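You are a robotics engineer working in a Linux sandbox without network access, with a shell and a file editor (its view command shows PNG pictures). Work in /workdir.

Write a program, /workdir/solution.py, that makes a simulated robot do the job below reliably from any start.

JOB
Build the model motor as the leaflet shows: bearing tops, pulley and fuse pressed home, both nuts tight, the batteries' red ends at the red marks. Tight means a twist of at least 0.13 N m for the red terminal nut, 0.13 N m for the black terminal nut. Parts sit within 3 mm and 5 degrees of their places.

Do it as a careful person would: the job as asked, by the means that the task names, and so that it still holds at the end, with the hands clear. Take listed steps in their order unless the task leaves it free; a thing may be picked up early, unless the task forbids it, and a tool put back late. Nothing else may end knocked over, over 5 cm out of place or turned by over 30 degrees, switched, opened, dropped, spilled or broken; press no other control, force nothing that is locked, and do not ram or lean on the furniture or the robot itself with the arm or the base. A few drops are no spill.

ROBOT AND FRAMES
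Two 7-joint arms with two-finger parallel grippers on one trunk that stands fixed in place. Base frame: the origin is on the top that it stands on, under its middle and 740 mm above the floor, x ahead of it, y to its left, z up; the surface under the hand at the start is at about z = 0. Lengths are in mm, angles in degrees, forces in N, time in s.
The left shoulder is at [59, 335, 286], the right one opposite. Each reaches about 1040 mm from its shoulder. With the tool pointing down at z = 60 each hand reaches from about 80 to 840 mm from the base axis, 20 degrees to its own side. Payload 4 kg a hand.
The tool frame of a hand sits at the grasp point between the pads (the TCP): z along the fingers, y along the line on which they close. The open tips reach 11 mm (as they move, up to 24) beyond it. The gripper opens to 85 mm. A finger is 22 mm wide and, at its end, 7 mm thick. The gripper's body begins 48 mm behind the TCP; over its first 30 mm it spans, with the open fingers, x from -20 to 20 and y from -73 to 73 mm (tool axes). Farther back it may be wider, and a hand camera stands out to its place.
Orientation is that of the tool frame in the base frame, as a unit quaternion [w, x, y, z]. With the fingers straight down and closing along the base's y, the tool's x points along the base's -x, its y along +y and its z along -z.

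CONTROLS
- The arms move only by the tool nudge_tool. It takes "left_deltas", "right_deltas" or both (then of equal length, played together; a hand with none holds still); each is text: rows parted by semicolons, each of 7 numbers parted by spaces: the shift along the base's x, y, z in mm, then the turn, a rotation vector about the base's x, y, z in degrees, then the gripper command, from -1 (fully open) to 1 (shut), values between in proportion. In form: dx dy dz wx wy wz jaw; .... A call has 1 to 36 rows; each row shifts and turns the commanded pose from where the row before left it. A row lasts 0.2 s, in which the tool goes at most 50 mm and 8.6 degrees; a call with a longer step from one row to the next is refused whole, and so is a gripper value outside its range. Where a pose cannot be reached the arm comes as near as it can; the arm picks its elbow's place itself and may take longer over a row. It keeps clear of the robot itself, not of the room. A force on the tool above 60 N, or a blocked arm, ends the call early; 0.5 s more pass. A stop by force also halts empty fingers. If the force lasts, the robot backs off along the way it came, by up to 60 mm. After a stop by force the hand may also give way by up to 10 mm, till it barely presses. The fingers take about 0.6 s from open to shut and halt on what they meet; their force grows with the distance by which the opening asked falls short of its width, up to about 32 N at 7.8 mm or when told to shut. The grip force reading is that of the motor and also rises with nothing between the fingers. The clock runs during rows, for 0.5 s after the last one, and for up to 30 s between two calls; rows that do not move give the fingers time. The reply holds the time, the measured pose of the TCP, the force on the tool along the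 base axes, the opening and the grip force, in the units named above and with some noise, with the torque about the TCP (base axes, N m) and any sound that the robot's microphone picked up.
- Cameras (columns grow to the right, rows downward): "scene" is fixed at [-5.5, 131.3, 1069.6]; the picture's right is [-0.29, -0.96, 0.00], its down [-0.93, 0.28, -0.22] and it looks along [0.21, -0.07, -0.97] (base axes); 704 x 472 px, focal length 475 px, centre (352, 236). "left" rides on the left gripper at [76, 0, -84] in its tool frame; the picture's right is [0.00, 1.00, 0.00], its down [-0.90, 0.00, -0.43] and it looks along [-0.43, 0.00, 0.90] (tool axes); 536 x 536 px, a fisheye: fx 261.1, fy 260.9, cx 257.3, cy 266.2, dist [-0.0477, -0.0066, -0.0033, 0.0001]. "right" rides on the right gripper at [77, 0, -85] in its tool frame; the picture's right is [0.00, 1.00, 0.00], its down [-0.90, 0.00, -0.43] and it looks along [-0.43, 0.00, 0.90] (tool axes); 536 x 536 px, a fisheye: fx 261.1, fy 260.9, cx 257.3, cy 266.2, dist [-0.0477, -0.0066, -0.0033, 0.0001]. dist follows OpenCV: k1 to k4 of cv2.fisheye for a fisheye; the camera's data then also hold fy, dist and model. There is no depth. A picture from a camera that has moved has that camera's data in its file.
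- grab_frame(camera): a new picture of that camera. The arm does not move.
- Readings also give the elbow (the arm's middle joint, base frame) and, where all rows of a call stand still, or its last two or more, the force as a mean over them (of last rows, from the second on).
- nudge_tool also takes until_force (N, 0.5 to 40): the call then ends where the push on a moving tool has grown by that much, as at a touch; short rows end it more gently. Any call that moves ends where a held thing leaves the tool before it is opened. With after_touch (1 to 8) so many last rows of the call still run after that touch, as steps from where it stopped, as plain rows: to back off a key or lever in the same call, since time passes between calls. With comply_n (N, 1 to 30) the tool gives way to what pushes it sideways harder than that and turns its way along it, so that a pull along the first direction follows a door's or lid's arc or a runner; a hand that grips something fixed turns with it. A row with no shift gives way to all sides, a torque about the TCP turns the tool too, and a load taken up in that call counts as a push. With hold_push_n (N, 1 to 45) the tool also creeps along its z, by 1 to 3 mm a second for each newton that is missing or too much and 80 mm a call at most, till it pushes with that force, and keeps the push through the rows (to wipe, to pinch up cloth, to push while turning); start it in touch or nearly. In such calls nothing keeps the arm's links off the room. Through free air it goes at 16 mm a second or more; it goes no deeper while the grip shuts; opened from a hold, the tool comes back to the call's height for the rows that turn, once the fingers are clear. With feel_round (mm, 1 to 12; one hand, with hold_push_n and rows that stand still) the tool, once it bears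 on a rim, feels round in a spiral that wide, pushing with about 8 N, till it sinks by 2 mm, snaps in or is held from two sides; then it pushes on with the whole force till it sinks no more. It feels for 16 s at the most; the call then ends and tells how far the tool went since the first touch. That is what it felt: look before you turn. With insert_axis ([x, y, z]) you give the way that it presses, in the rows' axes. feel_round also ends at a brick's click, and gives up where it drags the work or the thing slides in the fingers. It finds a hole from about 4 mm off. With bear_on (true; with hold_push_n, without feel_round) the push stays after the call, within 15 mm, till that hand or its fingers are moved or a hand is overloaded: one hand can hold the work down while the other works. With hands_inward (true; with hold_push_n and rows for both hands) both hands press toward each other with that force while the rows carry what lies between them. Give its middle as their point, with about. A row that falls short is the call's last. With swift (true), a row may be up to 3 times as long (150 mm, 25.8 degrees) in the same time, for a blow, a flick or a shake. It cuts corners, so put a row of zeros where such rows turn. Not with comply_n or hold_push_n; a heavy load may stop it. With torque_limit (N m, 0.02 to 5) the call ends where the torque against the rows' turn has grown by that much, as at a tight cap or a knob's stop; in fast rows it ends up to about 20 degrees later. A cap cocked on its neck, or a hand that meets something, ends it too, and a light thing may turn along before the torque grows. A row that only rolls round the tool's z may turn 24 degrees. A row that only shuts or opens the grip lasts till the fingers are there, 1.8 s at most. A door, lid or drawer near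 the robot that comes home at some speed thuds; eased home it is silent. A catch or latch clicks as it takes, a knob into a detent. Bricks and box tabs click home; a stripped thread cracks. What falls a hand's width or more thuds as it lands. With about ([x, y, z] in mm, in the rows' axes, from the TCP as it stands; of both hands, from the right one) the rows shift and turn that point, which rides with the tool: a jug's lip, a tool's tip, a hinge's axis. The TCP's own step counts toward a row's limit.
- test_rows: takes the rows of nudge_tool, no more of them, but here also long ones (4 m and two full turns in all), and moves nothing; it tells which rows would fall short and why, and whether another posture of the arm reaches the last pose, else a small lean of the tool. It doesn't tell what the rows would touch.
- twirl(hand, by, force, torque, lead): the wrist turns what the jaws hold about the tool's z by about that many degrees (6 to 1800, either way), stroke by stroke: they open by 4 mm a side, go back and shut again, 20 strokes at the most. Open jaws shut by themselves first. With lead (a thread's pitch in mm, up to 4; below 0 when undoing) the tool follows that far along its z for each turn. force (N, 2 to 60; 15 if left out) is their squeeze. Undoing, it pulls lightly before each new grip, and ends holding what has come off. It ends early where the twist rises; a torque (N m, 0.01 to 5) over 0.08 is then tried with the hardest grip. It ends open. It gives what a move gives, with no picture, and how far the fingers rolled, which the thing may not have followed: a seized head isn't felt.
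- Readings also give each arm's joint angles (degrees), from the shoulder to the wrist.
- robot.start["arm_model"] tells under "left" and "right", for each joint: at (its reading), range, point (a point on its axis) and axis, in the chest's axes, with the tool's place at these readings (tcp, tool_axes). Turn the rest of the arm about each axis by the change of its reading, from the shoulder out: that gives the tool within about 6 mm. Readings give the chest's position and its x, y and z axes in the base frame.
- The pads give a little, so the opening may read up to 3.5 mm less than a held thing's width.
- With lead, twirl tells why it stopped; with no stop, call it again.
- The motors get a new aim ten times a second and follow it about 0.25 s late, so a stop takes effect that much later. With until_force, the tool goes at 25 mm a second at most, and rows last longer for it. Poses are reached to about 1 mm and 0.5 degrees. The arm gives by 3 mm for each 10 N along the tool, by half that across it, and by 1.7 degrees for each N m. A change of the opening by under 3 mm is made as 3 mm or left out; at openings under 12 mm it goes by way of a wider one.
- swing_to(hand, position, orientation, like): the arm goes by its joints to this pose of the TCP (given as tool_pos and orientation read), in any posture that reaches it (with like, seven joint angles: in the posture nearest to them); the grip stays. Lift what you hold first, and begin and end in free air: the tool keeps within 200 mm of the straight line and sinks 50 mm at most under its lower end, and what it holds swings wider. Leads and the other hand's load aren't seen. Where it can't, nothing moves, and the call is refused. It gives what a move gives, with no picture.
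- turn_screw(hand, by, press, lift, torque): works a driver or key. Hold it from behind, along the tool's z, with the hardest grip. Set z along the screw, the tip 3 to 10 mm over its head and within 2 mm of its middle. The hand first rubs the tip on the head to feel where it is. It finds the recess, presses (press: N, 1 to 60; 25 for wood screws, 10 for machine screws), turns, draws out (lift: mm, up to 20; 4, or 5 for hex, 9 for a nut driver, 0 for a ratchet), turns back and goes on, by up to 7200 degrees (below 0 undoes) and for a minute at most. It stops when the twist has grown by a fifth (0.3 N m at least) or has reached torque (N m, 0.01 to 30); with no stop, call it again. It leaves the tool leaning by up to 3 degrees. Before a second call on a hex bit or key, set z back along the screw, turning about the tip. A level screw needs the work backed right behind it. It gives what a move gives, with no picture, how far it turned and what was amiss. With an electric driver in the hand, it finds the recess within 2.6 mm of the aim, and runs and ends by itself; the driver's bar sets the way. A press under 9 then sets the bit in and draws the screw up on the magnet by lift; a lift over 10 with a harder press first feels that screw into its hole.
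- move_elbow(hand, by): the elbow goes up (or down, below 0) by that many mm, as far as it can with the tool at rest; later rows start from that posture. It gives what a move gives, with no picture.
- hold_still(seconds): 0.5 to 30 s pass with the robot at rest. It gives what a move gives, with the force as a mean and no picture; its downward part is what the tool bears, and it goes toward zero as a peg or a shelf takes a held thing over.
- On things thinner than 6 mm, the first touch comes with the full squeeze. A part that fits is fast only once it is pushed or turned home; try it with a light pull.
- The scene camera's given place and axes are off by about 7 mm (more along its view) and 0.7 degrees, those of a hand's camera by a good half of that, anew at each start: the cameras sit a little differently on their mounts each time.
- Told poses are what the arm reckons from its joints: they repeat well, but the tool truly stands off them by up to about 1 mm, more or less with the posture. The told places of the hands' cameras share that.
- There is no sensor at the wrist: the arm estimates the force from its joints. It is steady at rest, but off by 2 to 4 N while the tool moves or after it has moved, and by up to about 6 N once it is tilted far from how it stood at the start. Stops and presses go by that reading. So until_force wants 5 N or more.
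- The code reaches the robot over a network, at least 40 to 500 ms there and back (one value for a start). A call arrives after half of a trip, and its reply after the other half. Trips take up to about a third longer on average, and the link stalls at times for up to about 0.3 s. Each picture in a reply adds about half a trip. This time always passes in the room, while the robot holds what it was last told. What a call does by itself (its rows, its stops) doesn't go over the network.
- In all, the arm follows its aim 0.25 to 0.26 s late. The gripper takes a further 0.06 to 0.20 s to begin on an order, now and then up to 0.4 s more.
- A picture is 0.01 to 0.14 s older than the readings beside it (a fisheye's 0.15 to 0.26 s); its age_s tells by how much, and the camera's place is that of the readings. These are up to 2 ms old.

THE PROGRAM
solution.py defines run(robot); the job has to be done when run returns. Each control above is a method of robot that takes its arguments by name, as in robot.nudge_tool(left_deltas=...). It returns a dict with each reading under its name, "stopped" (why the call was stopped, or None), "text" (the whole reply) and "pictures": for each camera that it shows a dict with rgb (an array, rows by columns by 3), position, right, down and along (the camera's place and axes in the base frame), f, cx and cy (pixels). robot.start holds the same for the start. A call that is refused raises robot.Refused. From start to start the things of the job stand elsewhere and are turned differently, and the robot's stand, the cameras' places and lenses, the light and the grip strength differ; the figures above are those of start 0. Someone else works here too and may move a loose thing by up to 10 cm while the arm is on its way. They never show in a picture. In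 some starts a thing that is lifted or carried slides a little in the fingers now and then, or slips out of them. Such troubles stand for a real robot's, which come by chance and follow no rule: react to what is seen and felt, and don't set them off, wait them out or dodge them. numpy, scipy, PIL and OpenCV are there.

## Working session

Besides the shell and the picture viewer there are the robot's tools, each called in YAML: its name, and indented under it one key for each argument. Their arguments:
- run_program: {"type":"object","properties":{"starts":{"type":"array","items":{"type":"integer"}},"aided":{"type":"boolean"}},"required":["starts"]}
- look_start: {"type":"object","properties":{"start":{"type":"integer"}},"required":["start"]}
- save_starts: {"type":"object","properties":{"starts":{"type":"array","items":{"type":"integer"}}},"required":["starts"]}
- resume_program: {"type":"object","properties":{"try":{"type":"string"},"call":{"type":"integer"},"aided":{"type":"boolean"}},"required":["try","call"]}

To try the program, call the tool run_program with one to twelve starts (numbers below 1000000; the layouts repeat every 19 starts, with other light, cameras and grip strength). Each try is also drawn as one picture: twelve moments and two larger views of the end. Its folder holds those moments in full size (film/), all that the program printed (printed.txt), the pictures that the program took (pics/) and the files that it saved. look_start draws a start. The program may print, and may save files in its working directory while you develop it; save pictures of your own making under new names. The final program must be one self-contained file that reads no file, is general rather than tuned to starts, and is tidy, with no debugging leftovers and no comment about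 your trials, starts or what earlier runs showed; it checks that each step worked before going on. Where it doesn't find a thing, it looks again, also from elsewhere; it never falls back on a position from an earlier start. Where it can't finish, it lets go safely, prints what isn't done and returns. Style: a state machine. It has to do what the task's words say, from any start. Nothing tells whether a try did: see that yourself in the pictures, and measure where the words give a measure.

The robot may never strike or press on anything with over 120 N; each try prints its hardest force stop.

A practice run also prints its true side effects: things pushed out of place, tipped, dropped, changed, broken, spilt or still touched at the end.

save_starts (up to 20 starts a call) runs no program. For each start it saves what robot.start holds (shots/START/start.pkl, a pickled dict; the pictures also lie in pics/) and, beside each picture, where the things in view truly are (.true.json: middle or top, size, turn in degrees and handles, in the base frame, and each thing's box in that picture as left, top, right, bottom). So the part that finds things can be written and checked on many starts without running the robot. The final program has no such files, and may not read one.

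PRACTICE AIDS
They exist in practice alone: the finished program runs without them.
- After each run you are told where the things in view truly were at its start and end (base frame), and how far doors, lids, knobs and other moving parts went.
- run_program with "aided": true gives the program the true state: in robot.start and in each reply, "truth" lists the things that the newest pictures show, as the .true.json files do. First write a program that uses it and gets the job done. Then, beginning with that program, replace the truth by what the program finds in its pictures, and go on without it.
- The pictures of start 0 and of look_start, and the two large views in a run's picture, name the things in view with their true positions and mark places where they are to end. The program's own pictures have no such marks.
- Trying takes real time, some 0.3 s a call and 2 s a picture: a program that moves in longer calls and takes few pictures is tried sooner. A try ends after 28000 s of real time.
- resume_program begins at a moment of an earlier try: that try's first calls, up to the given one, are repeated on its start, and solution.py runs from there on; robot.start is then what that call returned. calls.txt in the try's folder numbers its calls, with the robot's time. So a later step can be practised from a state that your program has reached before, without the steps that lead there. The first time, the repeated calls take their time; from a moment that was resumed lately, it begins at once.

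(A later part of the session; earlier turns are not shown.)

```bash
cd /workdir && cat src/f_search.py src/g_arm.py
```

```text
# ---------------------------------------------------------------------------
# Finding things in pictures
# ---------------------------------------------------------------------------

class Part:
    """A thing of the kit, where it was seen, and how well the pictures bore that out."""

    def __init__(self, kind, frame, score=1.0):
        self.kind, self.frame, self.score = kind, frame, score
        self.misses, self.bumps = 0, np.zeros((0, 3))

    @property
    def middle(self):
        return apply(self.frame, self.kind.shape.middle)

    @property
    def cloud(self):
        return apply(self.frame, self.kind.shape.cloud)

    @property
    def blocker(self):
        return self.kind.shape, self.frame, 0.7

    def covers(self, point):
        return np.hypot(*(self.cloud[:, :2] - point[:2]).T).min() < 4

    def share_in(self, other):
        local = apply(inverse(other.frame) @ self.frame, self.kind.shape.skin[0][::7])
        return ((local > other.kind.shape.low) & (local < other.kind.shape.high)).all(1).mean()

    def overlaps(self, other):
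        return max(self.share_in(other), other.share_in(self)) > 0.25


class Grid:
    """A level grid of square cells between two corners."""

    def __init__(self, low, high, cell):
        self.low, self.cell = np.array(low[:2], float), cell
        self.size = (np.ceil((np.array(high[:2]) - self.low) / cell) + 1).astype(int)
        self.places = self.low + cell * np.indices(self.size).transpose(1, 2, 0)

    def points(self, z):
        return np.dstack([self.places, np.full(self.size, float(z))])

    def cells(self, points):
        return tuple(np.clip(np.round((points[..., :2] - self.low) / self.cell).astype(int), 0, self.size - 1).T)

    def mosaic(self, views, z, layer):
        """The mean over the views of layer(view), nearer views counting more, and its weight."""
        points, total, weights = self.points(z), 0.0, 1e-9
        for view in views:
            pixels = view.project(points)
            weight = (sample(view.clear, pixels) * view.in_picture(pixels)
                      * (300 / np.linalg.norm(points - view.eye, axis=2)) ** 6)
            total, weights = total + weight * sample(layer(view), pixels), weights + weight
        return total / weights, weights


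def spots(kind, views, grid, floor):
    """The places on a grid where a patch of the kind's colour and size shows, the plainest first."""
    size = np.sqrt(np.sort(kind.shape.high - kind.shape.low)[:2].prod())
    like, _ = grid.mosaic(views, floor + kind.waist, lambda v: v.likeness(kind.colour))
    sigma = 0.45 * size / grid.cell
    blob = cv2.GaussianBlur(like, None, sigma) - cv2.GaussianBlur(like, None, 2.5 * sigma)
    peaks = (blob > 0.05) & (blob >= cv2.dilate(blob, np.ones((5, 5))))
    alone = blob * (1 - cv2.GaussianBlur(like, None, 4 * sigma)) ** 3
    return grid.points(floor + kind.waist)[peaks][np.argsort(-alone[peaks])]


def best_views(views, point, radius, count):
    """The nearest views that show the surroundings of a point, each from another side if possible."""
    around = point + radius * np.array([EX, -EX, EY, -EY, 0 * EZ])
    options = [(np.linalg.norm(v.eye - point) * (1 + 1.5 * np.mean(~v.sees(around))), v)
               for v in views if v.sees(around).sum() >= 3]
    chosen = []
    while options and len(chosen) < count:
        def cost(option):
            apart = min((slope(unit(option[1].eye - point), unit(v.eye - point)) for v in chosen), default=25)
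            return option[0] * (1.5 - min(apart, 25) / 50)
        best = min(options, key=cost)
        options.remove(best)
        if not chosen or best[0] < 2 * np.linalg.norm(chosen[0].eye - point):
            chosen.append(best[1])
    return chosen


class Stencil:
    """Scores poses of a part near a point: its colours should show inside its outline, not round it."""

    def __init__(self, kind, views, point, play):
        self.kind, self.views, self.height = kind, views, point[2]
        cell = 1.9 * kind.shape.spacing
        reach = int(np.ceil(play / cell))
        extent = 2 * kind.shape.radius + (reach + 5) * cell
        self.grid = Grid(point - extent, point + extent, cell)
        self.shifts = np.indices((2 * reach + 1,) * 2).reshape(2, -1).T - reach
        self.names = [name for name in COLOURS if name in kind.shape.colours]
        self.labels = np.array([self.names.index(c) + 1 if c in COLOURS else -1 for c in kind.shape.skin[2]])
        self.layers = []
        for view in views:
            pixels = view.project(self.grid.points(self.height))
            layers = [sample(view.likeness(name), pixels) for name in [kind.colour] + self.names]
            self.layers.append(np.array(layers).ravel())

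    def scores(self, frame):
        """The score for each shift of a frame."""
        points, total = apply(frame, self.kind.shape.skin[0]), 0.0
        offsets = self.shifts @ (self.grid.size[1], 1)
        for view, layers in zip(self.views, self.layers):
            way = points - view.eye
            order = np.argsort(-np.einsum("nk,nk->n", way, way))
            drawn = np.zeros(self.grid.size, np.int16)
            drawn[self.grid.cells((view.eye + way * (self.height - view.eye[2]) / way[:, 2:])[order])] = self.labels[order]
            inside = np.flatnonzero(drawn > 0)
            ring = np.flatnonzero((cv2.dilate((drawn != 0).astype(np.uint8), np.ones((5, 5))) > 0) & (drawn == 0))
            inside = inside + drawn.ravel()[inside].astype(int) * drawn.size
            if len(inside):
                total = total + (layers.take(inside + offsets[:, None], mode="clip").mean(1)
                                 - layers.take(ring + offsets[:, None], mode="clip").mean(1))
        return total / len(self.views) + np.zeros(len(offsets))

    def best(self, frame):
        scores = self.scores(frame)
        shift = self.shifts[scores.argmax()] * self.grid.cell
        return Part(self.kind, shifted(frame, (*shift, 0)), float(scores.max()))


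def guesses(kind, views, place, floor):
    """Rough poses for a part that lies near a place: up to two clearly different ones for each rest."""
    stencil = Stencil(kind, views, np.array([*place[:2], floor + kind.waist]), 6 + 0.25 * kind.shape.radius)
    kept = []
    for lies in kind.lies:
        found = sorted((stencil.best(shifted(lie, (*place[:2], floor))) for lie in lies), key=lambda s: -s.score)
        apart = [s for s in found if gap(kind.nearest(s.frame, found[0].frame), found[0].frame)[1] > 50]
        kept += found[:1] + [s for s in apart[:1] if s.score > 0.85 * found[0].score]
    best = max(guess.score for guess in kept)
    return [guess.frame for guess in kept if guess.score > max(0.7 * best, 0.15)]


def reaches(views, point, doubt):
    """Search widths in pixels for a fit that starts up to doubt mm off."""
    first = max(doubt * view.focal[0] / np.linalg.norm(view.eye - point) for view in views)
    return np.geomspace(np.clip(first, 2.5, 12), 1.5, 4)


def locate_base(view, near):
    """The base's pose as one picture alone shows it, when it stands about at a frame."""
    start = Stencil(BASE, [view], apply(near, (0, 0, PLATE)), 10).best(near).frame
    for doubt, spread in ((7, (8, 8, 3, 1, 1, 4)), (2, (8, 8, 8, 3, 3, 3))):
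        found = fit(BASE.shape, start, [view], spread, reaches([view], near[:3, 3], doubt))
        start = found.frame
    return found


def calibrate(lens, views, near):
    """Find how a camera sits from views of the base from several sides; gives the base's pose.

    The lens is left as it was, and None is given, if the views do not agree."""
    fits = [(view, locate_base(view, near)) for view in views]
    seen = [(view.told, inverse(view.camera) @ found.frame) for view, found in fits if found.support > 0.5]
    marks = corners((-80, -60, PLATE), (80, 60, PLATE))[::2]

    def misses(x):
        base = apply(near @ twist(x[6:]), marks)
        return np.array([apply(told @ twist(x[:6]) @ relative, marks) - base for told, relative in seen])

    def residuals(x):
        base = near @ twist(x[6:])
        return np.r_[misses(x).ravel(), x[:3] / 20, x[3:6] * 30, base[2, 3], 300 * base[:2, 2]]

    if len(seen) < 4:
        return None
    solution = least_squares(residuals, np.zeros(12), loss="soft_l1", f_scale=0.4).x
    if np.median(np.abs(misses(solution))) > 0.5:
        return None
    lens.correction = twist(solution[:6])
    return near @ twist(solution[6:])


def settle(kind, views, frame, doubt, others=()):
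    """Fit a lying part that is up to doubt mm off, first as it should rest, then more freely."""
    middle = apply(frame, kind.shape.middle)
    rough = fit(kind.shape, frame, views, (4, 4, 3, 1, 1, 6), reaches(views, middle, doubt), others)
    return fit(kind.shape, rough.frame, views, (2, 2, 2, 4, 4, 4), (2.5, 2, 1.5), others)


def rate(kind, views, found):
    """How well colours and edges together bear out a fitted pose."""
    middle = apply(found.frame, kind.shape.middle)
    return float(np.sqrt(max(Stencil(kind, views, middle, 0).scores(found.frame)[0], 0) * found.support))


def identify(kind, views, place, floor, others=(), known=None):
    """The best pose for a part of this kind near a place, or None; a known frame is tried too."""
    near = best_views(views, place, 0.6 * kind.shape.radius, 2)
    found = []
    for frame in guesses(kind, near, place, floor) + ([] if known is None else [known]) if near else []:
        fitted = settle(kind, near, frame, 3 + 0.03 * kind.shape.radius, others)
        sunk = max(-kind.foot(fitted.frame) - 1.5, 0)
        unusual = abs(fitted.frame[2, :3] @ kind.rests[0][2]) < 0.95
        found.append(Part(kind, fitted.frame, rate(kind, near, fitted) * np.exp(-sunk / 8 - 0.04 * unusual)))
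    return max(found, key=lambda s: s.score, default=None)


def steady(kind, views, frame, others):
    """The pose in which a part lies squarely on the table or a tray, if the views allow that."""
    square = kind.steadied(frame)
    if square is None:
        return frame
    fits = [fit(kind.shape, frame, views, (2, 2, 2, 4, 4, 4), (2, 1.5), others)]
    fits[0] = fits[0]._replace(support=0.85 * fits[0].support)
    for floor in (TABLE, TRAY):
        drop = floor - kind.foot(square)
        if abs(drop) < 4:
            fits.append(fit(kind.shape, shifted(square, drop * EZ), views, (2, 2, 0.12, 0.05, 0.05, 4),
                            (4, 3, 2, 1.5), others))
    trace('steady', [(round(f.support, 2), round(kind.foot(f.frame), 1)) for f in fits])
    return max(fits, key=lambda f: f.support).frame


def search(wanted, views, grid, known, allowed, floor=FLOOR):
    """Look for a list of kinds on a grid, away from the known things; gives the parts found."""
    found, blockers = [], [thing.blocker for thing in known]
    for kind in dict.fromkeys(wanted):
        places = (p for p in spots(kind, views, grid, floor) if allowed(p) and not any(t.covers(p) for t in known))
        found += filter(None, (identify(kind, views, place, floor, blockers)
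                               for place in itertools.islice(places, 4 + 2 * wanted.count(kind))))
    taken = []
    for part in sorted(found, key=lambda p: -p.score):
        if (part.score > 0.35 and sum(t.kind is part.kind for t in taken) < wanted.count(part.kind)
                and not any(part.overlaps(thing) for thing in [*known, *taken])):
            taken.append(part)
    return taken


# ---------------------------------------------------------------------------
# The hands and arms
# ---------------------------------------------------------------------------

class Trouble(Exception):
    """A move or a check has failed; the state machine decides what to do about it."""


class Refusal(Trouble):
    """The robot would not make a move, and nothing has moved."""


FULL_OPENING = 85.0
PAD_LENGTH, PAD_HALF_WIDTH = 37.5, 11.0
TOUCH, PRESS = 6.0, 28.0
TIGHT, PITCH = 0.19, 1.0
NOTHING = np.zeros((0, 3))

# Spheres (x, y, z, radius) that hold a hand and its wrist, in the tool frame.
HAND_SPHERES = np.array(
    [(0, s * y, z, r) for s in BOTH for y, z, r in ((18, 8, 22), (38, -30, 28), (48, -70, 28))]
    + [(0, 0, -80, 42), (-44, 0, -105, 28), (82, 0, -100, 32), (58, 20, -160, 36), (58, -20, -160, 36)]
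    + [(0, 0, z, 48) for z in (-130, -175, -220, -265, -310)], float)


def fingertip(width):
    """How far the fingertips reach beyond the TCP at a given opening."""
    return np.sqrt(55 ** 2 - ((width - 13) / 2) ** 2) - 30.9


@lru_cache(None)
def hand_boxes(width):
    """Low and high corners of the boxes that hold the half of a hand on the tool's +y side."""
    tip, y = fingertip(width), width / 2
    return np.array([
        [(-11, y, tip - PAD_LENGTH), (11, y + 7.5, tip)],
        [(-11, y, tip - 40), (11, y + 13, tip - 7)],
        [(-14, y, tip - 55), (14, y + 20, tip - 38)],
        [(-14.5, y, tip - 60), (14.5, y + 32, tip - 44)],
        [(-20, y, -50), (20, y / 2 + 51, tip - 56)],
        [(-21, 0, -97), (21, 75, -48)],
        [(-42, 0, -190), (42, 44, -94)],
        [(-61, 0, -130), (-30, 23, -78)],
        [(40, 0, -132), (108, 25, -73)],
        [(35, 0, -192), (92, 48, -122)]])


@lru_cache(None)
def hand_shape(width):
    """The part of a hand that its own camera sees."""
    return Shape([Box((a[0], b[0]), (s * a[1], s * b[1]), (a[2], b[2]), "hand")
                  for a, b in hand_boxes(width)[:6] for s in BOTH])


@lru_cache(None)
def hand_corners(width):
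    half = np.vstack([corners(*box) for box in hand_boxes(width)])
    return np.vstack([half, half * (1, -1, 1)])


def hand_clearance(tool, width, points):
    """The least distance between the hand and any of the points."""
    local = apply(inverse(tool), points)
    local[:, 1] = np.abs(local[:, 1])
    least = np.inf
    for low, high in hand_boxes(width):
        out = np.maximum(low - local, local - high)
        least = min(least, np.maximum(np.maximum(out[:, 0], out[:, 1]), out[:, 2]).min(initial=np.inf))
    return least


def finger_ends(width):
    """Points on the ends of both fingers."""
    return np.array([(x, s * (width / 2 + y), fingertip(width)) for x in (-9, 0, 9) for y in (1, 6) for s in BOTH])


def overlap(tool, width, points):
    """How far the pads reach over the faces of a part of that width, given by points on it."""
    x, y, z = apply(inverse(tool), points).T
    return fingertip(width) - z[(np.abs(x) < PAD_HALF_WIDTH) & (np.abs(y) > width / 2 - 1.5)].min(initial=np.inf)


def tool_pose(reply, name):
    w, *vector = reply[name + "_orientation"]
    return pose(reply[name + "_tool_pos"], Rotation.from_quat([*vector, w]).as_matrix())


class Arm:
    """One arm with its hand and camera: its latest readings and its plain moves."""

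    def __init__(self, robot, name, sounds):
        start = robot.start
        chest = pose(start["chest position"], Rotation.from_matrix(np.array(start["chest axes"]).T).as_matrix())
        self.robot, self.name, self.lens, self.sounds = robot, name, Lens(), sounds
        self.kinematics = Kinematics(start["arm_model"][name], chest)
        self.side = np.sign(self.kinematics.shoulder[1])
        self.mount = inverse(tool_pose(start, name)) @ camera_pose(start["pictures"][name])
        self.jaw = -1.0
        self.load, self.calibrated = NOTHING, False
        self.read(start)

    def read(self, reply):
        self.tool = tool_pose(reply, self.name)
        self.joints = np.array(reply[self.name + "_joint angles"], float)
        self.width = float(reply[self.name + "_gripper_width"])
        self.sounds += [sound.strip() for sound in str(reply.get("heard") or "").split(",") if sound]
        trace('read', reply)
        return reply

    def call(self, control, **arguments):
        try:
            return self.read(getattr(self.robot, control)(**arguments))
        except self.robot.Refused as refusal:
            raise Refusal(f"{control} was refused: {refusal}") from None

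    def spheres(self, joints):
        """Centres, for each row of joint angles, and radii of spheres that hold the arm and hand."""
        tools, points, _ = self.kinematics.forward(joints)
        hand = HAND_SPHERES[:, :3] @ tools[:, :3, :3].transpose(0, 2, 1) + tools[:, None, :3, 3]
        links = [points[:, a, None] + np.linspace(0.25, 1, 5)[:, None] * (points[:, b] - points[:, a])[:, None]
                 for a, b in ((5, 3), (3, 1))]
        return np.concatenate([hand, *links], 1), np.r_[HAND_SPHERES[:, 3], np.full(10, 55.0)]

    def lowest(self, tool):
        """Height of the lowest point of the hand and its load."""
        return apply(tool, np.vstack([hand_corners(30), self.load]))[:, 2].min()

    def nudge(self, steps, **options):
        """Play rows of six numbers each, with the grip as it is."""
        rows = "; ".join(" ".join(f"{v:.3f}" for v in (*step, self.jaw)) for step in steps)
        return self.call("nudge_tool", **{self.name + "_deltas": rows}, **options)

    def steps_to(self, goal, pace, start=None):
        start = self.tool if start is None else start
        distance, angle = gap(start, goal)
        count = int(np.clip(max(distance / pace, angle / 7 + 1), 1, 34))
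        return [np.r_[goal[:3, 3] - start[:3, 3], rotvec(goal[:3, :3] @ start[:3, :3].T)] / count] * count

    def slide(self, goal, pace=24.0):
        """Go straight to a pose through free air."""
        reply = self.nudge(self.steps_to(goal, pace))
        if not reply["stopped"] and 1.5 < gap(self.tool, goal)[0] < 12:
            reply = self.nudge(self.steps_to(goal, pace))
        self.check_arrival(reply, goal)

    def check_arrival(self, reply, goal):
        distance, angle = gap(self.tool, goal)
        if reply["stopped"] or distance > 4 or angle > 3:
            raise Trouble(f"the {self.name} arm fell {distance:.0f} mm short: {reply['stopped']}")

    def probe(self, goal, pace=1.2, force=TOUCH):
        """Go slowly toward a pose; tells whether something was touched on the way."""
        return self.nudge(self.steps_to(goal, pace), until_force=force)["stopped"] is not None

    def swing(self, goal, joints):
        x, y, z, w = Rotation.from_matrix(goal[:3, :3]).as_quat()
        reply = self.call("swing_to", hand=self.name, position=goal[:3, 3].tolist(),
                          orientation=[float(v) for v in (w, x, y, z)], like=joints.tolist())
        self.check_arrival(reply, goal)

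    def open_to(self, width):
        jaw = float(np.clip(1 - 2 * width / FULL_OPENING, -1, 1))
        if jaw != self.jaw:
            self.jaw = jaw
            self.nudge([np.zeros(6)])

    def twirl(self, angle):
        """Screw a nut down by an angle; tells how far the fingers rolled and whether it resisted."""
        reply = self.call("twirl", hand=self.name, by=angle, force=15, torque=TIGHT, lead=PITCH)
        trace('twirl', reply.get("fingers rolled"), reply["stopped"], self.tool[:3, 3], self.width)
        self.jaw = 1 - 2 * self.width / FULL_OPENING
        return abs(reply.get("fingers rolled", 0.0)), "torque asked" in str(reply["stopped"])

    def look(self):
        self.call("hold_still", seconds=0.5)
        picture = self.robot.grab_frame(camera=self.name)["pictures"][self.name]
        self.tool = camera_pose(picture) @ inverse(self.mount)
        return View(picture, self.lens, [(hand_shape(round(self.width)), self.tool, 1.0)])
```

```bash
cd /workdir && cat src/h_room.py src/i_bench.py
```

```text
# ---------------------------------------------------------------------------
# Finding postures and ways that keep clear of the room
# ---------------------------------------------------------------------------

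SWIVELS = np.array([0, 20, -20, 40, -40, 65, -65])
TRAVEL_HEIGHT, OWN_SPACE = 115.0, 570.0
LEAFLET_HALF, LEAFLET_LEAN = 210.0, 24.0
MAST = np.array([(-0.2 * z, 0, z, 55 if z < 100 else 35) for z in range(20, 700, 45)], float)
SIGHT = turn(EY, -12) @ EZ


class Room:
    """The large obstacles: the table, the leaflet, the camera mast and the arms themselves."""

    def __init__(self, arms):
        self.arms = arms
        self.leaflet, self.leaflet_half = pose((445, 0, 0), turn(EY, LEAFLET_LEAN)), 1000.0
        self.sides, self.back = [-OWN_SPACE, OWN_SPACE], 620.0
        pedestals = [(*arm.kinematics.shoulder[:2], z, 50) for arm in arms for z in range(0, 300, 35)]
        self.fixed = np.vstack([MAST, pedestals])

    def measure(self, views):
        """Find the table's edges and the leaflet's foot in the pictures."""
        grid = Grid((80, -1000), (760, 1000), 4)
        table, weights = grid.mosaic(views, 0, lambda v: v.likeness("table"))
        plain = cv2.morphologyEx(((table > 0.6) & (weights > 1e-3)).astype(np.uint8), cv2.MORPH_OPEN, np.ones((3, 3)))
        ys, xs = grid.places[0, plain.sum(0) > 12, 1], grid.places[plain.sum(1) > 12, 0, 0]
        if len(xs) and len(ys):
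            self.sides = [min(ys[0] + 15, -OWN_SPACE), max(ys[-1] - 15, OWN_SPACE)]
            self.back = max(xs[-1] - 15, self.back)
        paper = grid.mosaic(views, 0, lambda v: v.likeness("cream"))[0] - table
        best, kernel = 0.6, Grid((-80, -260), (80, 260), grid.cell)
        for yaw in range(-12, 13):
            across, along, _ = np.moveaxis(kernel.points(0) @ turn(EZ, yaw), 2, 0)
            sheet = (across > 0) & (across < 20) & (np.abs(along) < LEAFLET_HALF)
            around = (np.abs(across) < 20) & (np.abs(along) < LEAFLET_HALF + 30) & ~sheet
            match = cv2.filter2D(paper, -1, sheet / sheet.sum() - around / around.sum())
            match[(grid.places[..., 0] < 400) | (grid.places[..., 0] > self.back - 60)] = 0
            if match.max() > best:
                best, foot = match.max(), grid.points(0).reshape(-1, 3)[match.argmax()]
                self.leaflet = pose(foot, turn(EZ, yaw) @ turn(EY, LEAFLET_LEAN))
                self.leaflet_half = LEAFLET_HALF + 15

    def leeway(self, points):
        """How far points are from the leaflet and the walls."""
        local = apply(inverse(self.leaflet), points)
        leaflet = np.maximum(-local[..., 0], np.abs(local[..., 1]) - self.leaflet_half)
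        walls_apart = np.minimum(points[..., 1] - self.sides[0], self.sides[1] - points[..., 1])
        return np.minimum(np.minimum(leaflet, walls_apart), self.back - points[..., 0])

    def other(self, arm):
        return self.arms[1 - self.arms.index(arm)]

    @lru_cache(None)
    def parked(self, arm):
        """Tool pose and joint angles of an arm that waits at its side."""
        out = OWN_SPACE - 100 - abs(arm.kinematics.shoulder[1])
        place = arm.kinematics.shoulder * (1, 1, 0) + (np.sqrt(300 ** 2 - out ** 2), out * arm.side, 330)
        tool = pose(place, downward(180))
        return tool, arm.kinematics.postures(tool, 0)[0]

    def clearance(self, arm, joints, other_joints=None):
        """For each row of joint angles, the least distance to the large obstacles."""
        other = self.other(arm)
        centres, radii = arm.spheres(joints)
        theirs, their_radii = other.spheres(self.parked(other)[1] if other_joints is None else other_joints)
        least = np.minimum((self.leeway(centres) - radii).min(1), (centres[:, 11:, 2] - radii[11:] - 40).min(1))
        for mine, balls in ((slice(None, -5), self.fixed), (slice(None), np.column_stack([theirs[0], their_radii]))):
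            distances = cdist(centres[:, mine].reshape(-1, 3), balls[:, :3]) - balls[:, 3]
            least = np.minimum(least, (distances.min(1).reshape(len(centres), -1) - radii[mine]).min(1))
        return least

    def strain(self, arm, joints, other_joints=None):
        """A cost for postures near a joint's limit, a stretched wrist or an obstacle (inf if unusable)."""
        slack = arm.kinematics.slack(joints).min(1)
        clear = self.clearance(arm, joints, other_joints)
        cost = (2 * np.maximum(1 - slack / 15, 0) + np.maximum(1 - clear / 40, 0) * 2
                + np.maximum(1 - np.abs(joints[:, [1, 5]]).max(1) / 25, 0)
                + np.maximum(1 - np.abs(joints[:, 5]) / 15, 0) * 0.7 + np.maximum(1 - joints[:, 3] / 45, 0) * 4)
        return np.where((slack > 3) & (clear > 6), cost, np.inf)

    def raised(self, arm, tool):
        return shifted(tool, EZ * max(TRAVEL_HEIGHT - arm.lowest(tool), 0))

    def postures(self, arm, tools, other_joints=None):
        """For each tool pose the best joint angles and their cost; the way up from it counts too."""
        highs = np.repeat([self.raised(arm, tool) for tool in tools], len(SWIVELS), 0)
        swivels = np.tile(SWIVELS, len(tools))
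        joints = arm.kinematics.postures(np.repeat(tools, len(SWIVELS), 0), swivels)
        cost = np.full(len(joints), np.inf)
        good = np.flatnonzero(np.isfinite(joints).all(1))
        if len(good):
            cost[good] = self.strain(arm, joints[good], other_joints) + np.abs(swivels[good]) / 90
            good = np.flatnonzero(np.isfinite(cost))
        if len(good):
            high, error = arm.kinematics.follow(joints[good], highs[good], 4)
            cost[good] += np.where(error < 1, 0.3 * self.strain(arm, high, other_joints), np.inf)
        best = cost.reshape(len(tools), -1).argmin(1) + np.arange(len(tools)) * len(SWIVELS)
        return joints[best], cost[best]

    def straight(self, arm, goal):
        """The joint angles at the end of a straight move, or None if the arm cannot make it."""
        distance, angle = gap(arm.tool, goal)
        path, count = [arm.joints], int(max(distance / 25, angle / 8)) + 1
        for i in range(count):
            joints, error = arm.kinematics.follow(path[-1], between(arm.tool, goal, (i + 1) / count))
            if error[0] > 1 or np.abs(joints[0] - path[-1]).max() > 35:
                return None
            path.append(joints[0])
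        strain = self.strain(arm, np.array(path[1:]), self.other(arm).joints)
        return path[-1] if np.isfinite(strain).all() else None

    def swing_is_clear(self, arm, start, end):
        path = np.linspace(start, end, 25)
        tools = arm.kinematics.forward(path)[0]
        places = tools[:, :3, 3]
        clear = self.clearance(arm, path, self.other(arm).joints)
        return (min(arm.lowest(tool) for tool in tools) > TRAVEL_HEIGHT - 15
                and clear.min() > min(20, clear[0] - 2, clear[-1] - 2)
                and places[:, 2].min() > places[[0, -1], 2].min() - 40
                and np.linalg.norm(places - np.linspace(places[0], places[-1], 25), axis=1).max() < 180)

    def ways(self, arm, start, end):
        """Chains of postures that lead from start to end, the shorter ones first."""
        yield [end]
        tools = arm.kinematics.forward([start, end])[0]
        middle = arm.kinematics.forward((start + end) / 2)[0][0]
        places = [middle[:3, 3], tools[:, :3, 3].mean(0), *tools[:, :3, 3],
                  arm.kinematics.shoulder + (280, -60 * arm.side, -80)]
        for rise, place, rotation in itertools.product((40, 120, 220), places, (middle, tools[0], tools[1])):
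            via, cost = self.postures(arm, [pose(place + EZ * rise, rotation[:3, :3])], self.other(arm).joints)
            if np.isfinite(cost[0]):
                yield [via[0], end]
        ends = [self.postures(arm, [shifted(tool, EZ * 120)], self.other(arm).joints) for tool in tools]
        if all(np.isfinite(cost[0]) for _, cost in ends):
            yield [joints[0] for joints, _ in ends] + [end]

    def swing(self, arm, joints):
        """Swing from where the arm is in free air to a posture in free air."""
        refusals = 0
        for way in self.ways(arm, arm.joints, joints):
            if refusals < 6 and all(self.swing_is_clear(arm, a, b) for a, b in zip([arm.joints] + way, way)):
                try:
                    for via in way:
                        arm.swing(arm.kinematics.forward(via)[0][0], via)
                    return
                except Refusal:
                    refusals += 1
        raise Refusal(f"there is no free way for the {arm.name} arm")

    def rise(self, arm):
        if arm.lowest(arm.tool) < TRAVEL_HEIGHT - 2:
            arm.slide(self.raised(arm, arm.tool))

    def is_parked(self, arm):
        return gap(arm.tool, self.parked(arm)[0])[0] < 10

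    def park(self, arm):
        if not self.is_parked(arm):
            self.rise(arm)
            self.swing(arm, self.parked(arm)[1])

    def travel(self, arm, tool, joints, alone=True):
        """Up, across and down to a tool pose, with the other arm out of the way."""
        if alone:
            self.park(self.other(arm))
        self.rise(arm)
        self.swing(arm, arm.kinematics.follow(joints, self.raised(arm, tool), 5)[0][0])
        if arm.lowest(tool) < TRAVEL_HEIGHT - 2:
            arm.slide(tool)

    def viewpoints(self, arm, point, distance, rotations):
        """(cost, tool pose, joint angles) for each way to look at a point, the cheapest first."""
        tools = [pose(point - rotation @ (distance * SIGHT + arm.mount[:3, 3]), rotation) for rotation in rotations]
        joints, costs = self.postures(arm, tools)
        found = [(cost + np.abs(q - arm.joints).max() / 150 + slope(-tool[:3, :3] @ SIGHT) / 20, tool, q)
                 for cost, tool, q in zip(costs, tools, joints) if np.isfinite(cost)]
        return sorted(found, key=lambda entry: entry[0])


# ---------------------------------------------------------------------------
# What is known of the things on the table, and the looks that keep it up to date
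# ---------------------------------------------------------------------------

CLUTTER_HEIGHT, SURE, SEATED = 12.0, 0.6, 2.6
LOOKING = [downward(yaw, lean) for yaw in range(0, 360, 30) for lean in (0, 12, 30)]
ALL_ROUND = [downward(yaw, lean) @ turn(EX, roll) for yaw in range(0, 360, 30)
             for lean, roll in ((0, 0), (12, 0), (35, 0), (10, 25), (10, -25))]


def around(point, reach, cell=3):
    return Grid(np.asarray(point) - reach, np.asarray(point) + reach, cell)


def level(frame):
    return pose((*frame[:2, 3], 0), turn(EZ, heading(frame[:3, 0])))


class Bench:
    """The base with what is built on it, the loose parts, and the other things in the way."""

    def __init__(self, room):
        self.room = room
        self.base, self.loose, self.built = None, [], {}
        self.views, self.decoys = [], []
        self.ground = Grid((-30, -1000), (640, 760), 3)
        self.rough = np.ones(self.ground.size, bool)
        self.fixtures = NOTHING

    def placed(self, step):
        return Part(step.kind, self.base.frame @ self.built[step.name])

    def goal(self, step):
        """The frame that a step's part is to have, given how the part that takes it stands."""
        seat = step.seat
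        if step.host in self.built:
            change = self.built[step.host] @ inverse(STEP[step.host].seat)
            seat = pose((*apply(change, seat[:3, 3])[:2], seat[2, 3]), level(change)[:3, :3] @ seat[:3, :3])
        return self.base.frame @ seat

    def way(self, step):
        return self.base.frame[:3, :3] @ step.way

    def things(self, but=None):
        return ([thing for thing in (self.base, *self.loose) if thing is not None and thing is not but]
                + [self.placed(step) for step in STEPS if step.name in self.built and step is not but])

    def blockers(self, but=None):
        return [thing.blocker for thing in self.things(but)]

    def missing(self):
        wanted = [step.kind for step in STEPS if step.name not in self.built]
        for part in self.loose:
            if part.kind in wanted:
                wanted.remove(part.kind)
        return wanted

    def obstacles(self, point, reach, but=None):
        """Points on all solid things that a hand working at a point could meet."""
        points = np.vstack([self.fixtures] + [thing.cloud for thing in self.things(but)])
        distances = np.linalg.norm(points - point, axis=1)
        points = points[(distances < reach) & (points[:, 2] > 0.2 * distances - 10)]
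        points = points[np.argsort(-points[:, 2])]
        return points[np.unique(np.round(points / 2).astype(int) @ (1 << 24, 1 << 12, 1), return_index=True)[1]]

    def clutter(self, view, point):
        """Points on the rims, nests and cloths that a view shows round a point."""
        points = around(point, 60, 1.5).points(CLUTTER_HEIGHT - 4).reshape(-1, 3)
        points = points[sample(view.roughness, view.project(points)) > 0.06]
        points = points[view.sees(points, [(t.kind.shape, t.frame, 2.5) for t in self.things()])]
        return np.vstack([points * (1, 1, 0) + EZ * z for z in (CLUTTER_HEIGHT - 5, CLUTTER_HEIGHT)])

    def on_table(self, point):
        return self.room.leeway(point) > 0 and np.hypot(*(self.room.fixed[:, :2] - point[:2]).T).min() > 35

    def on_base(self, point):
        return (np.abs(apply(inverse(self.base.frame), point))[:2] < BASE.shape.high[:2]).all()

    # Looking

    def look_at(self, point, distance, arms=None, rotations=LOOKING, unlike=(), others=None):
        """Take a picture of a point with an empty hand, if possible from another side than the
        given views and not from behind the others; None if no hand can."""
        point = np.asarray(point, float)
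        obstacles = self.obstacles(point, 400)
        options = []
        for arm in (arm for arm in arms or self.room.arms if not len(arm.load)):
            for cost, tool, joints in self.room.viewpoints(arm, point, distance, rotations):
                camera = tool @ arm.mount
                turned = min((gap(camera, v.camera)[1] for v in unlike), default=0)
                aside = min((slope(unit(camera[:3, 3] - point), unit(v.eye - point)) for v in unlike), default=0)
                cost += self.room.is_parked(arm) - min(turned, 70) / 15 - min(aside, 25) / 7
                cost += 5 * any(shape.hides(*(apply(inverse(frame), p) for p in (camera[:3, 3], [point])), 3)[0]
                                for shape, frame, _ in others or ())
                options.append((cost, arm, tool, joints))
        options.sort(key=lambda option: option[0])
        clear = (o for o in options if hand_clearance(o[2], FULL_OPENING, obstacles) > 15)
        for _, arm, tool, joints in itertools.islice(clear, 5):
            with suppress(Refusal):
                self.room.rise(arm)
                arm.open_to(FULL_OPENING)
                self.room.travel(arm, tool, joints)
                return arm.look()
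        return None

    def look_twice(self, point, distance=170, arms=None, others=None):
        """Pictures of a point from two sides."""
        views = []
        for _ in range(2):
            views += filter(None, [self.look_at(point, distance, arms, unlike=views, others=others)])
        if not views:
            raise Trouble("no camera can be brought there")
        return views

    def sweep(self, places, distance=260):
        """Add pictures of those of the places that are on the table to the views."""
        for x, y in places:
            if self.room.sides[0] + 110 < y < self.room.sides[1] - 110:
                self.views = self.views[-27:] + list(filter(None, [self.look_at((x, y, 0), distance)]))

    # The base

    def find_base(self, views):
        """Search the views, one at a time, for the base; tells whether it was found."""
        grid, found = Grid((60, -600), (540, 600), 8), []
        for place in itertools.islice(filter(self.on_table, spots(BASE, views, grid, TABLE)), 3):
            for view in best_views(views, place, 80, 2):
                found += [locate_base(view, frame) for frame in guesses(BASE, [view], place, TABLE)]
        trace('find_base', [(round(f.support, 2), np.round(f.frame[:3, 3])) for f in found])
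        best = max(found, key=lambda f: f.support, default=None)
        if best is None or best.support < 0.35:
            return False
        self.base = Part(BASE, level(best.frame))
        return True

    def track_base(self, views, others=()):
        """Refit the base in new views; tells whether it still stands about where it did."""
        others = [*others, *self.blockers(self.base)]
        for doubt in (2.5, 8):
            found = fit(BASE.shape, self.base.frame, views, (doubt, doubt, 1, 0.3, 0.3, doubt),
                        reaches(views, self.base.middle, doubt), others, level(self.base.frame))
            trace('base', round(found.support, 2), np.round(found.frame[:3, 3] - self.base.frame[:3, 3], 2), round(found.frame[2, 3], 1))
            if found.support > 0.5:
                self.base.frame = found.frame
                return True
        return False

    def regain_base(self):
        """Find the base again after it has been moved."""
        views = self.look_twice(self.base.middle, 260)
        if not (self.find_base(views) and self.track_base(self.look_twice(self.base.middle, 200))):
            raise Trouble("the base is not to be seen")

    def calibrate(self, arm):
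        """Learn how an arm's camera sits by looking at the base from several sides."""
        views = []
        for _ in range(9):
            view = self.look_at(apply(self.base.frame, EZ * PLATE), 185, [arm], ALL_ROUND, views)
            if view is not None and locate_base(view, self.base.frame).support < 0.4:
                before = self.base.frame
                if self.find_base([view]) and gap(before, self.base.frame)[0] > 8:
                    views, self.views = [view], []
            elif view is not None:
                views.append(view)
            frame = calibrate(arm.lens, views, self.base.frame) if len(views) >= 5 else None
            if frame is not None:
                self.base.frame, arm.calibrated = frame, True
                self.views += views
                return
        raise Trouble(f"the {arm.name} camera could not be calibrated on the base")

    # The loose parts

    def search(self, views, grid, on_base):
        """The missing parts that the views show on the table, or else on the base's plate."""
        known = self.things() + self.decoys
        found = search(self.missing(), views, grid, known, self.on_table)
        if on_base and not found:
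            found = search(self.missing(), views, grid, known[1:], self.on_base, PLATE + 2)
        return found

    def seek(self, on_base=False):
        """Search the views for the parts that are still missing."""
        while self.missing() and self.views:
            found = self.search(self.views, self.ground, on_base)
            self.loose += found
            if not found:
                break

    def examine(self, part):
        """Look closely at a doubtful part from two sides, and keep what is found there."""
        self.loose.remove(part)
        views = self.look_twice(part.middle)
        for thing in self.search(views, around(part.middle, 130), self.on_base(part.middle)):
            if np.linalg.norm(thing.middle - part.middle) < 25 and thing.score > 0.5:
                thing.score = max(thing.score, SURE)
            if thing.score >= SURE:
                self.loose.append(thing)
        if not any(thing.overlaps(part) for thing in self.loose):
            self.decoys.append(part)

    def map_ground(self):
        """Note where the table is not known to be bare, and the stands that the armature lies on."""
        rough, weights = self.ground.mosaic(self.views, 3, lambda v: np.float32(v.roughness > 0.035))
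        table = self.ground.mosaic(self.views, 0, lambda v: v.likeness("table"))[0]
        self.rough = (rough > 0.25) | (weights < 0.02) | (table < 0.4)
        for part in self.loose:
            if part.kind is ARMATURE and ARMATURE.foot(part.frame) > 7:
                self.fixtures = apply(pose(part.frame[:3, 3], level(part.frame)[:3, :3]), STANDS.cloud)

    def free_spots(self, part, count=3):
        """Places on bare ground, well apart, where a part may be set down; the handiest first."""
        taken = self.rough.copy()
        for points in [self.fixtures] + [thing.cloud for thing in self.things(part)]:
            taken[self.ground.cells(points)] = True
        room = cv2.distanceTransform(np.uint8(~taken), cv2.DIST_L2, 5) * self.ground.cell - part.kind.shape.radius
        points = self.ground.points(TABLE)
        merit = np.where(room > 8, np.minimum(room, 45) - np.hypot(points[..., 0] - 300, 0.4 * points[..., 1]) / 6, -np.inf)
        found = []
        while len(found) < count and np.isfinite(merit.max()):
            found.append(points.reshape(-1, 3)[merit.argmax()])
            merit[np.linalg.norm(points - found[-1], axis=2) < 130] = -np.inf
        return found

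    # The built parts

    def check(self, step, views, last_seen, finished):
        """Measure a part that should be in its seat; tells whether it is.

        A part that is not yet finished may stand short of its seat. One that is found askew
        becomes a loose part again."""
        kind, way, others = step.kind, self.way(step), self.blockers(step)
        goal = self.goal(step)
        last_seen, slack = kind.nearest(last_seen, goal), 0.0 if finished else 6.0
        marks = corners(kind.shape.low, kind.shape.high)

        def error(frame):
            misses = apply(kind.nearest(frame, goal), marks) - apply(goal, marks)
            return np.linalg.norm(misses + way * np.clip(-misses.mean(0) @ way, 0, slack), axis=1).max()
        fits = [fit(kind.shape, start, views, spread, (5, 3, 2, 1.5), others, basis=self.base.frame[:3, :3])
                for start, spread in ((goal, (0.6, 0.6, 0.15, 0.3, 0.3, 1)), (last_seen, (2, 2, 2, 2, 2, 3)),
                                      (shifted(goal, -4 * way), (2, 2, 2, 2, 2, 3)))]
        best = max(fits, key=lambda f: f.support * (1.15 if f is fits[0] else 1))
        trace('check', step.name, [(round(f.support, 2), round(error(f.frame), 1)) for f in fits], np.round(apply(inverse(self.base.frame), kind.nearest(best.frame, goal)[:3, 3]) - step.seat[:3, 3], 1))
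        if best.support > 0.35 and error(best.frame) < SEATED:
            self.built[step.name] = inverse(self.base.frame) @ kind.nearest(best.frame, goal)
            return True
        self.built.pop(step.name, None)
        if best.support > 0.45:
            self.loose.append(Part(kind, best.frame, SURE))
        return False
```

```bash
cd /workdir && cat src/j_grasp.py
```

```text
# ---------------------------------------------------------------------------
# Choosing a grasp that suits both the place where a part lies and the place where it goes
# ---------------------------------------------------------------------------

# A bearing is one orientation of the tool in a part's frame, with many places for the TCP.
Bearing = namedtuple("Bearing", "rotation width places costs")
Stand = namedtuple("Stand", "frame opening joints")
Plan = namedtuple("Plan", "cost arm grasp width pick place")

HOVER, STEEPEST, AMPLE, REGRASP = 45.0, 67.0, 6.0, 0.8


def clearances(rotation, places, width, points):
    """The hand's distance from the points, up to AMPLE, for TCP places in the plane between its pads."""
    local, shifts = (points - places[0]) @ rotation, (places - places[0]) @ rotation
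    x, y, z = local[:, 0], np.abs(local[:, 1]), local[:, 2]
    (x0, _, z0), (x1, _, z1) = shifts.min(0) - AMPLE, shifts.max(0) + AMPLE
    least = np.full(len(places), AMPLE)
    for low, high in hand_boxes(round(2 * width) / 2):
        near = ((z < high[2] + z1) & (z > low[2] + z0) & (y > low[1] - AMPLE) & (y < high[1] + AMPLE)
                & (x < high[0] + x1) & (x > low[0] + x0))
        if near.any():
            middle, half = (low + high) / 2, (high - low) / 2
            out = np.maximum(np.abs(x[near] - middle[0] - shifts[:, :1]) - half[0],
                             np.abs(z[near] - middle[2] - shifts[:, 2:]) - half[2])
            least = np.minimum(least, np.maximum(out, np.abs(y[near] - middle[1]) - half[1]).min(1))
    return least


@lru_cache(None)
def bearings(kind):
    """The ways to hold a part, costed by how firm each is."""
    found, centre = [], kind.shape.skin[0].mean(0)
    for (axis, *bounds), sign, angle in itertools.product(kind.grips, BOTH, range(0, 360, 15)):
        low, high = np.array(bounds, float).T
        middle, width = (low + high) / 2, high[axis] - low[axis]
        face = np.array(list(itertools.product(
            *([middle[k]] if k == axis else ticks(low[k], high[k], (high - low).max() / 20) for k in range(3)))))
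        y = sign * np.eye(3)[axis]
        rotation = axes(y, turn(y, angle) @ EZ)
        x, _, z = ((face - middle) @ rotation).T
        offset, depth = (a.reshape(-1, 1) for a in np.meshgrid(
            np.linspace(-1, 1, 17) * (x.max() + 7), np.geomspace(2.6, min(np.ptp(z) + 8, 22), 16)))
        inside = np.minimum(PAD_HALF_WIDTH - np.abs(x - offset), z.min() + depth - z)
        share = (inside > 0) / np.maximum((inside > 0).sum(1, keepdims=True), 1)
        touch = share @ face
        spread = np.sqrt(np.maximum(share @ (face ** 2).sum(1) - (touch ** 2).sum(1), 0))
        costs = ((2.5 + 0.12 * np.linalg.norm((touch - centre)[:, :2], axis=1)) / (spread + 0.5)
                 + 0.025 * np.abs(share @ x - offset[:, 0]) + np.maximum(6 - inside.max(1), 0) / 8
                 + 0.002 * depth[:, 0] + max(width - 60, 0) / 40)
        places = middle + np.hstack([offset, 0 * offset, z.min() + depth - fingertip(width)]) @ rotation.T
        usable = (inside.max(1) > 2) & (clearances(rotation, places, width + 2, kind.shape.cloud) > 0)
        if usable.any():
            found.append(Bearing(rotation, width, places[usable], costs[usable]))
    return found


class Station:
    """One end of a carry: the frames that the part may have there, and what is in the way.

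    path gives the shifts of the open hand on its way there, from the direction of its fingers;
    coaxial asks for a tool that stands on the part's upright axis."""

    def __init__(self, room, frames, floor, points, clutter, plays, path, coaxial=False):
        self.room, self.frames, self.floor, self.coaxial = room, np.array(frames), floor, coaxial
        self.points, self.clutter, self.plays, self.path = points, clutter, plays, path

    def leaning(self, bearing):
        """For each frame, a cost for a tool that does not point straight down; inf if it leans too far."""
        camera_side, closing, fingers = (self.frames[:, 2, :3] @ bearing.rotation).T
        lean = np.degrees(np.arccos(np.clip(-fingers, -1, 1)))
        cost = 0.8 * (lean / 45) ** 2 + lean / 300 + 4 * np.abs(closing) + 0.3 * np.maximum(-camera_side, 0)
        return np.where((lean < (3 if self.coaxial else STEEPEST)) & (np.abs(closing) < 0.45), cost, np.inf)

    def nearness(self, frame, bearing):
        """For each place of a bearing, a cost for nearness to other things, and the best opening."""
        rotation, places = frame[:3, :3] @ bearing.rotation, apply(frame, bearing.places)
        lowest = (hand_corners(bearing.width) @ rotation[2]).min() + places[:, 2] - self.floor
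        usable = (lowest > 0.6) & ((np.hypot(*bearing.places[:, :2].T) < 0.5) | (not self.coaxial))
        shut = clearances(rotation, places, bearing.width, self.points)
        swept = np.vstack([self.points - shift for shift in self.path(rotation[:, 2])])
        openings, costs = np.minimum(bearing.width + np.array(self.plays), FULL_OPENING), []
        for rank, opening in enumerate(openings):
            clear = np.minimum(shut, clearances(rotation, places, opening, swept))
            low = np.minimum(*(clearances(rotation, places, w, self.clutter) for w in (bearing.width, opening)))
            cost = (1.2 * (1 - clear / AMPLE) ** 2 + 1.5 * np.clip(1 - low / 2, 0, 1.5)
                    + 0.1 * np.maximum(2.5 - lowest, 0) + 0.15 * rank)
            costs.append(np.where(usable & (clear > 0.6), cost, np.inf))
        return np.min(costs, 0), openings[np.argmin(costs, 0)]

    def stands(self, bearing, arms, limit):
        """For each arm: the least cost at each place of a bearing, and the stand that gives it."""
        leaning = self.leaning(bearing)
        frames, leaning = self.frames[leaning < limit], leaning[leaning < limit]
        tools = frames @ pose(bearing.places[bearing.costs.argmin()], bearing.rotation)
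        known, result = {}, {}
        for arm in arms if len(frames) else []:
            joints, strain = self.room.postures(arm, tools)
            least = leaning + 0.5 * strain
            costs, stands = np.full(len(bearing.costs), np.inf), np.full(len(bearing.costs), None)
            for i in np.argsort(least):
                if least[i] >= min(limit, (costs + bearing.costs - bearing.costs.min()).min() + 0.2):
                    break
                if i not in known:
                    known[i] = self.nearness(frames[i], bearing)
                for k in np.flatnonzero(least[i] + known[i][0] < costs):
                    costs[k], stands[k] = least[i] + known[i][0][k], Stand(frames[i], known[i][1][k], joints[i])
            if np.isfinite(costs).any():
                result[arm] = costs, stands
        return result


def plan_carry(kind, source, target, arms, limit=np.inf):
    """The cheapest plan to take a part from one station to another, or None."""
    options = [(b.costs.min(), source.leaning(b).min(), target.leaning(b).min(), b) for b in bearings(kind)]
    best = None
    for hold, lean_here, lean_there, bearing in sorted(options, key=lambda option: sum(option[:3])):
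        if hold + lean_here + lean_there >= limit:
            break
        there = target.stands(bearing, arms, limit - hold - lean_here)
        for arm, (costs, picks) in source.stands(bearing, list(there), limit - hold - lean_there).items():
            total = bearing.costs + costs + there[arm][0]
            k = total.argmin()
            if total[k] < limit:
                grasp = pose(bearing.places[k], bearing.rotation)
                best, limit = Plan(total[k], arm, grasp, bearing.width, picks[k], there[arm][1][k]), total[k] - 0.02
    return best


def pick_station(bench, part, clutter=NOTHING):
    """Where a part lies: the hand comes straight down, then along its fingers."""
    def path(fingers):
        return [0 * EZ, -HOVER / 2 * fingers, -HOVER * fingers, 30 * EZ - HOVER * fingers]
    return Station(bench.room, part.kind.variants(part.frame), max(part.kind.foot(part.frame), 0),
                   bench.obstacles(part.middle, 230, part), np.vstack([clutter, part.bumps]), (14, 8), path)


def seat_station(bench, step):
    """Where a part goes on the motor: it comes along the step's way, and the hand leaves backward."""
    way, goal = bench.base.frame[:3, :3] @ step.way, bench.goal(step)

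    def path(fingers):
        return [0 * EZ, -25 * fingers, -(step.depth + 8) * way]
    return Station(bench.room, step.kind.spins(shifted(goal, -step.drop * way)), 2.0,
                   bench.obstacles(goal[:3, 3], 230, step), NOTHING, (7,), path, step.finish == "tighten")


def table_station(bench, part, frames):
    """A free spot where a part may be set down in one of the given frames."""
    def path(fingers):
        return [0 * EZ, -HOVER * fingers]
    spot = apply(frames[0], part.kind.shape.middle)
    return Station(bench.room, frames, 0.5, bench.obstacles(spot, 230, part), NOTHING, (10,), path)


def lying(kind, rest, spot):
    """The frames of a part that rests on a spot, turned any way."""
    return [kind.resting(turn(EZ, yaw) @ rest, spot) for yaw in range(0, 360, 15)]


def plan_stage(bench, part, source, seat, limit):
    """A station where a part is best set down to be taken again for its seat, or None.

    It is worth it only if the two carries together cost less than the limit."""
    kind, arms, best = part.kind, bench.room.arms, None
    square = kind.steadied(part.frame)
    rests = kind.stands + ([] if square is None else [square[:3, :3]])
    rests = [r for i, r in enumerate(rests)
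             if all(gap(kind.nearest(f, pose(rotation=q)), pose(rotation=q))[1] > 20
                    for q in rests[:i] for f in lying(kind, r, (0, 0, 0)))]
    for rest, spot in itertools.product(rests, bench.free_spots(part)):
        frames = lying(kind, rest, spot)
        for _ in range(2):
            second = plan_carry(kind, table_station(bench, part, frames), seat, arms, limit - REGRASP - 0.5)
            if second is None:
                break
            near = [gap(kind.nearest(f, second.pick.frame), second.pick.frame)[1] < 20 for f in frames]
            stage = table_station(bench, part, list(itertools.compress(frames, near)))
            first = plan_carry(kind, source, stage, arms, 2 * (limit - REGRASP - second.cost))
            trace('stage', np.round(rest[2]), spot, round(second.cost, 2), first and round(first.cost, 2))
            if first is not None:
                best, limit = stage, second.cost + REGRASP + first.cost / 2 - 0.2
            frames = [f for f, used in zip(frames, near) if not used]
            if first is not None or not frames:
                break
    return best
```

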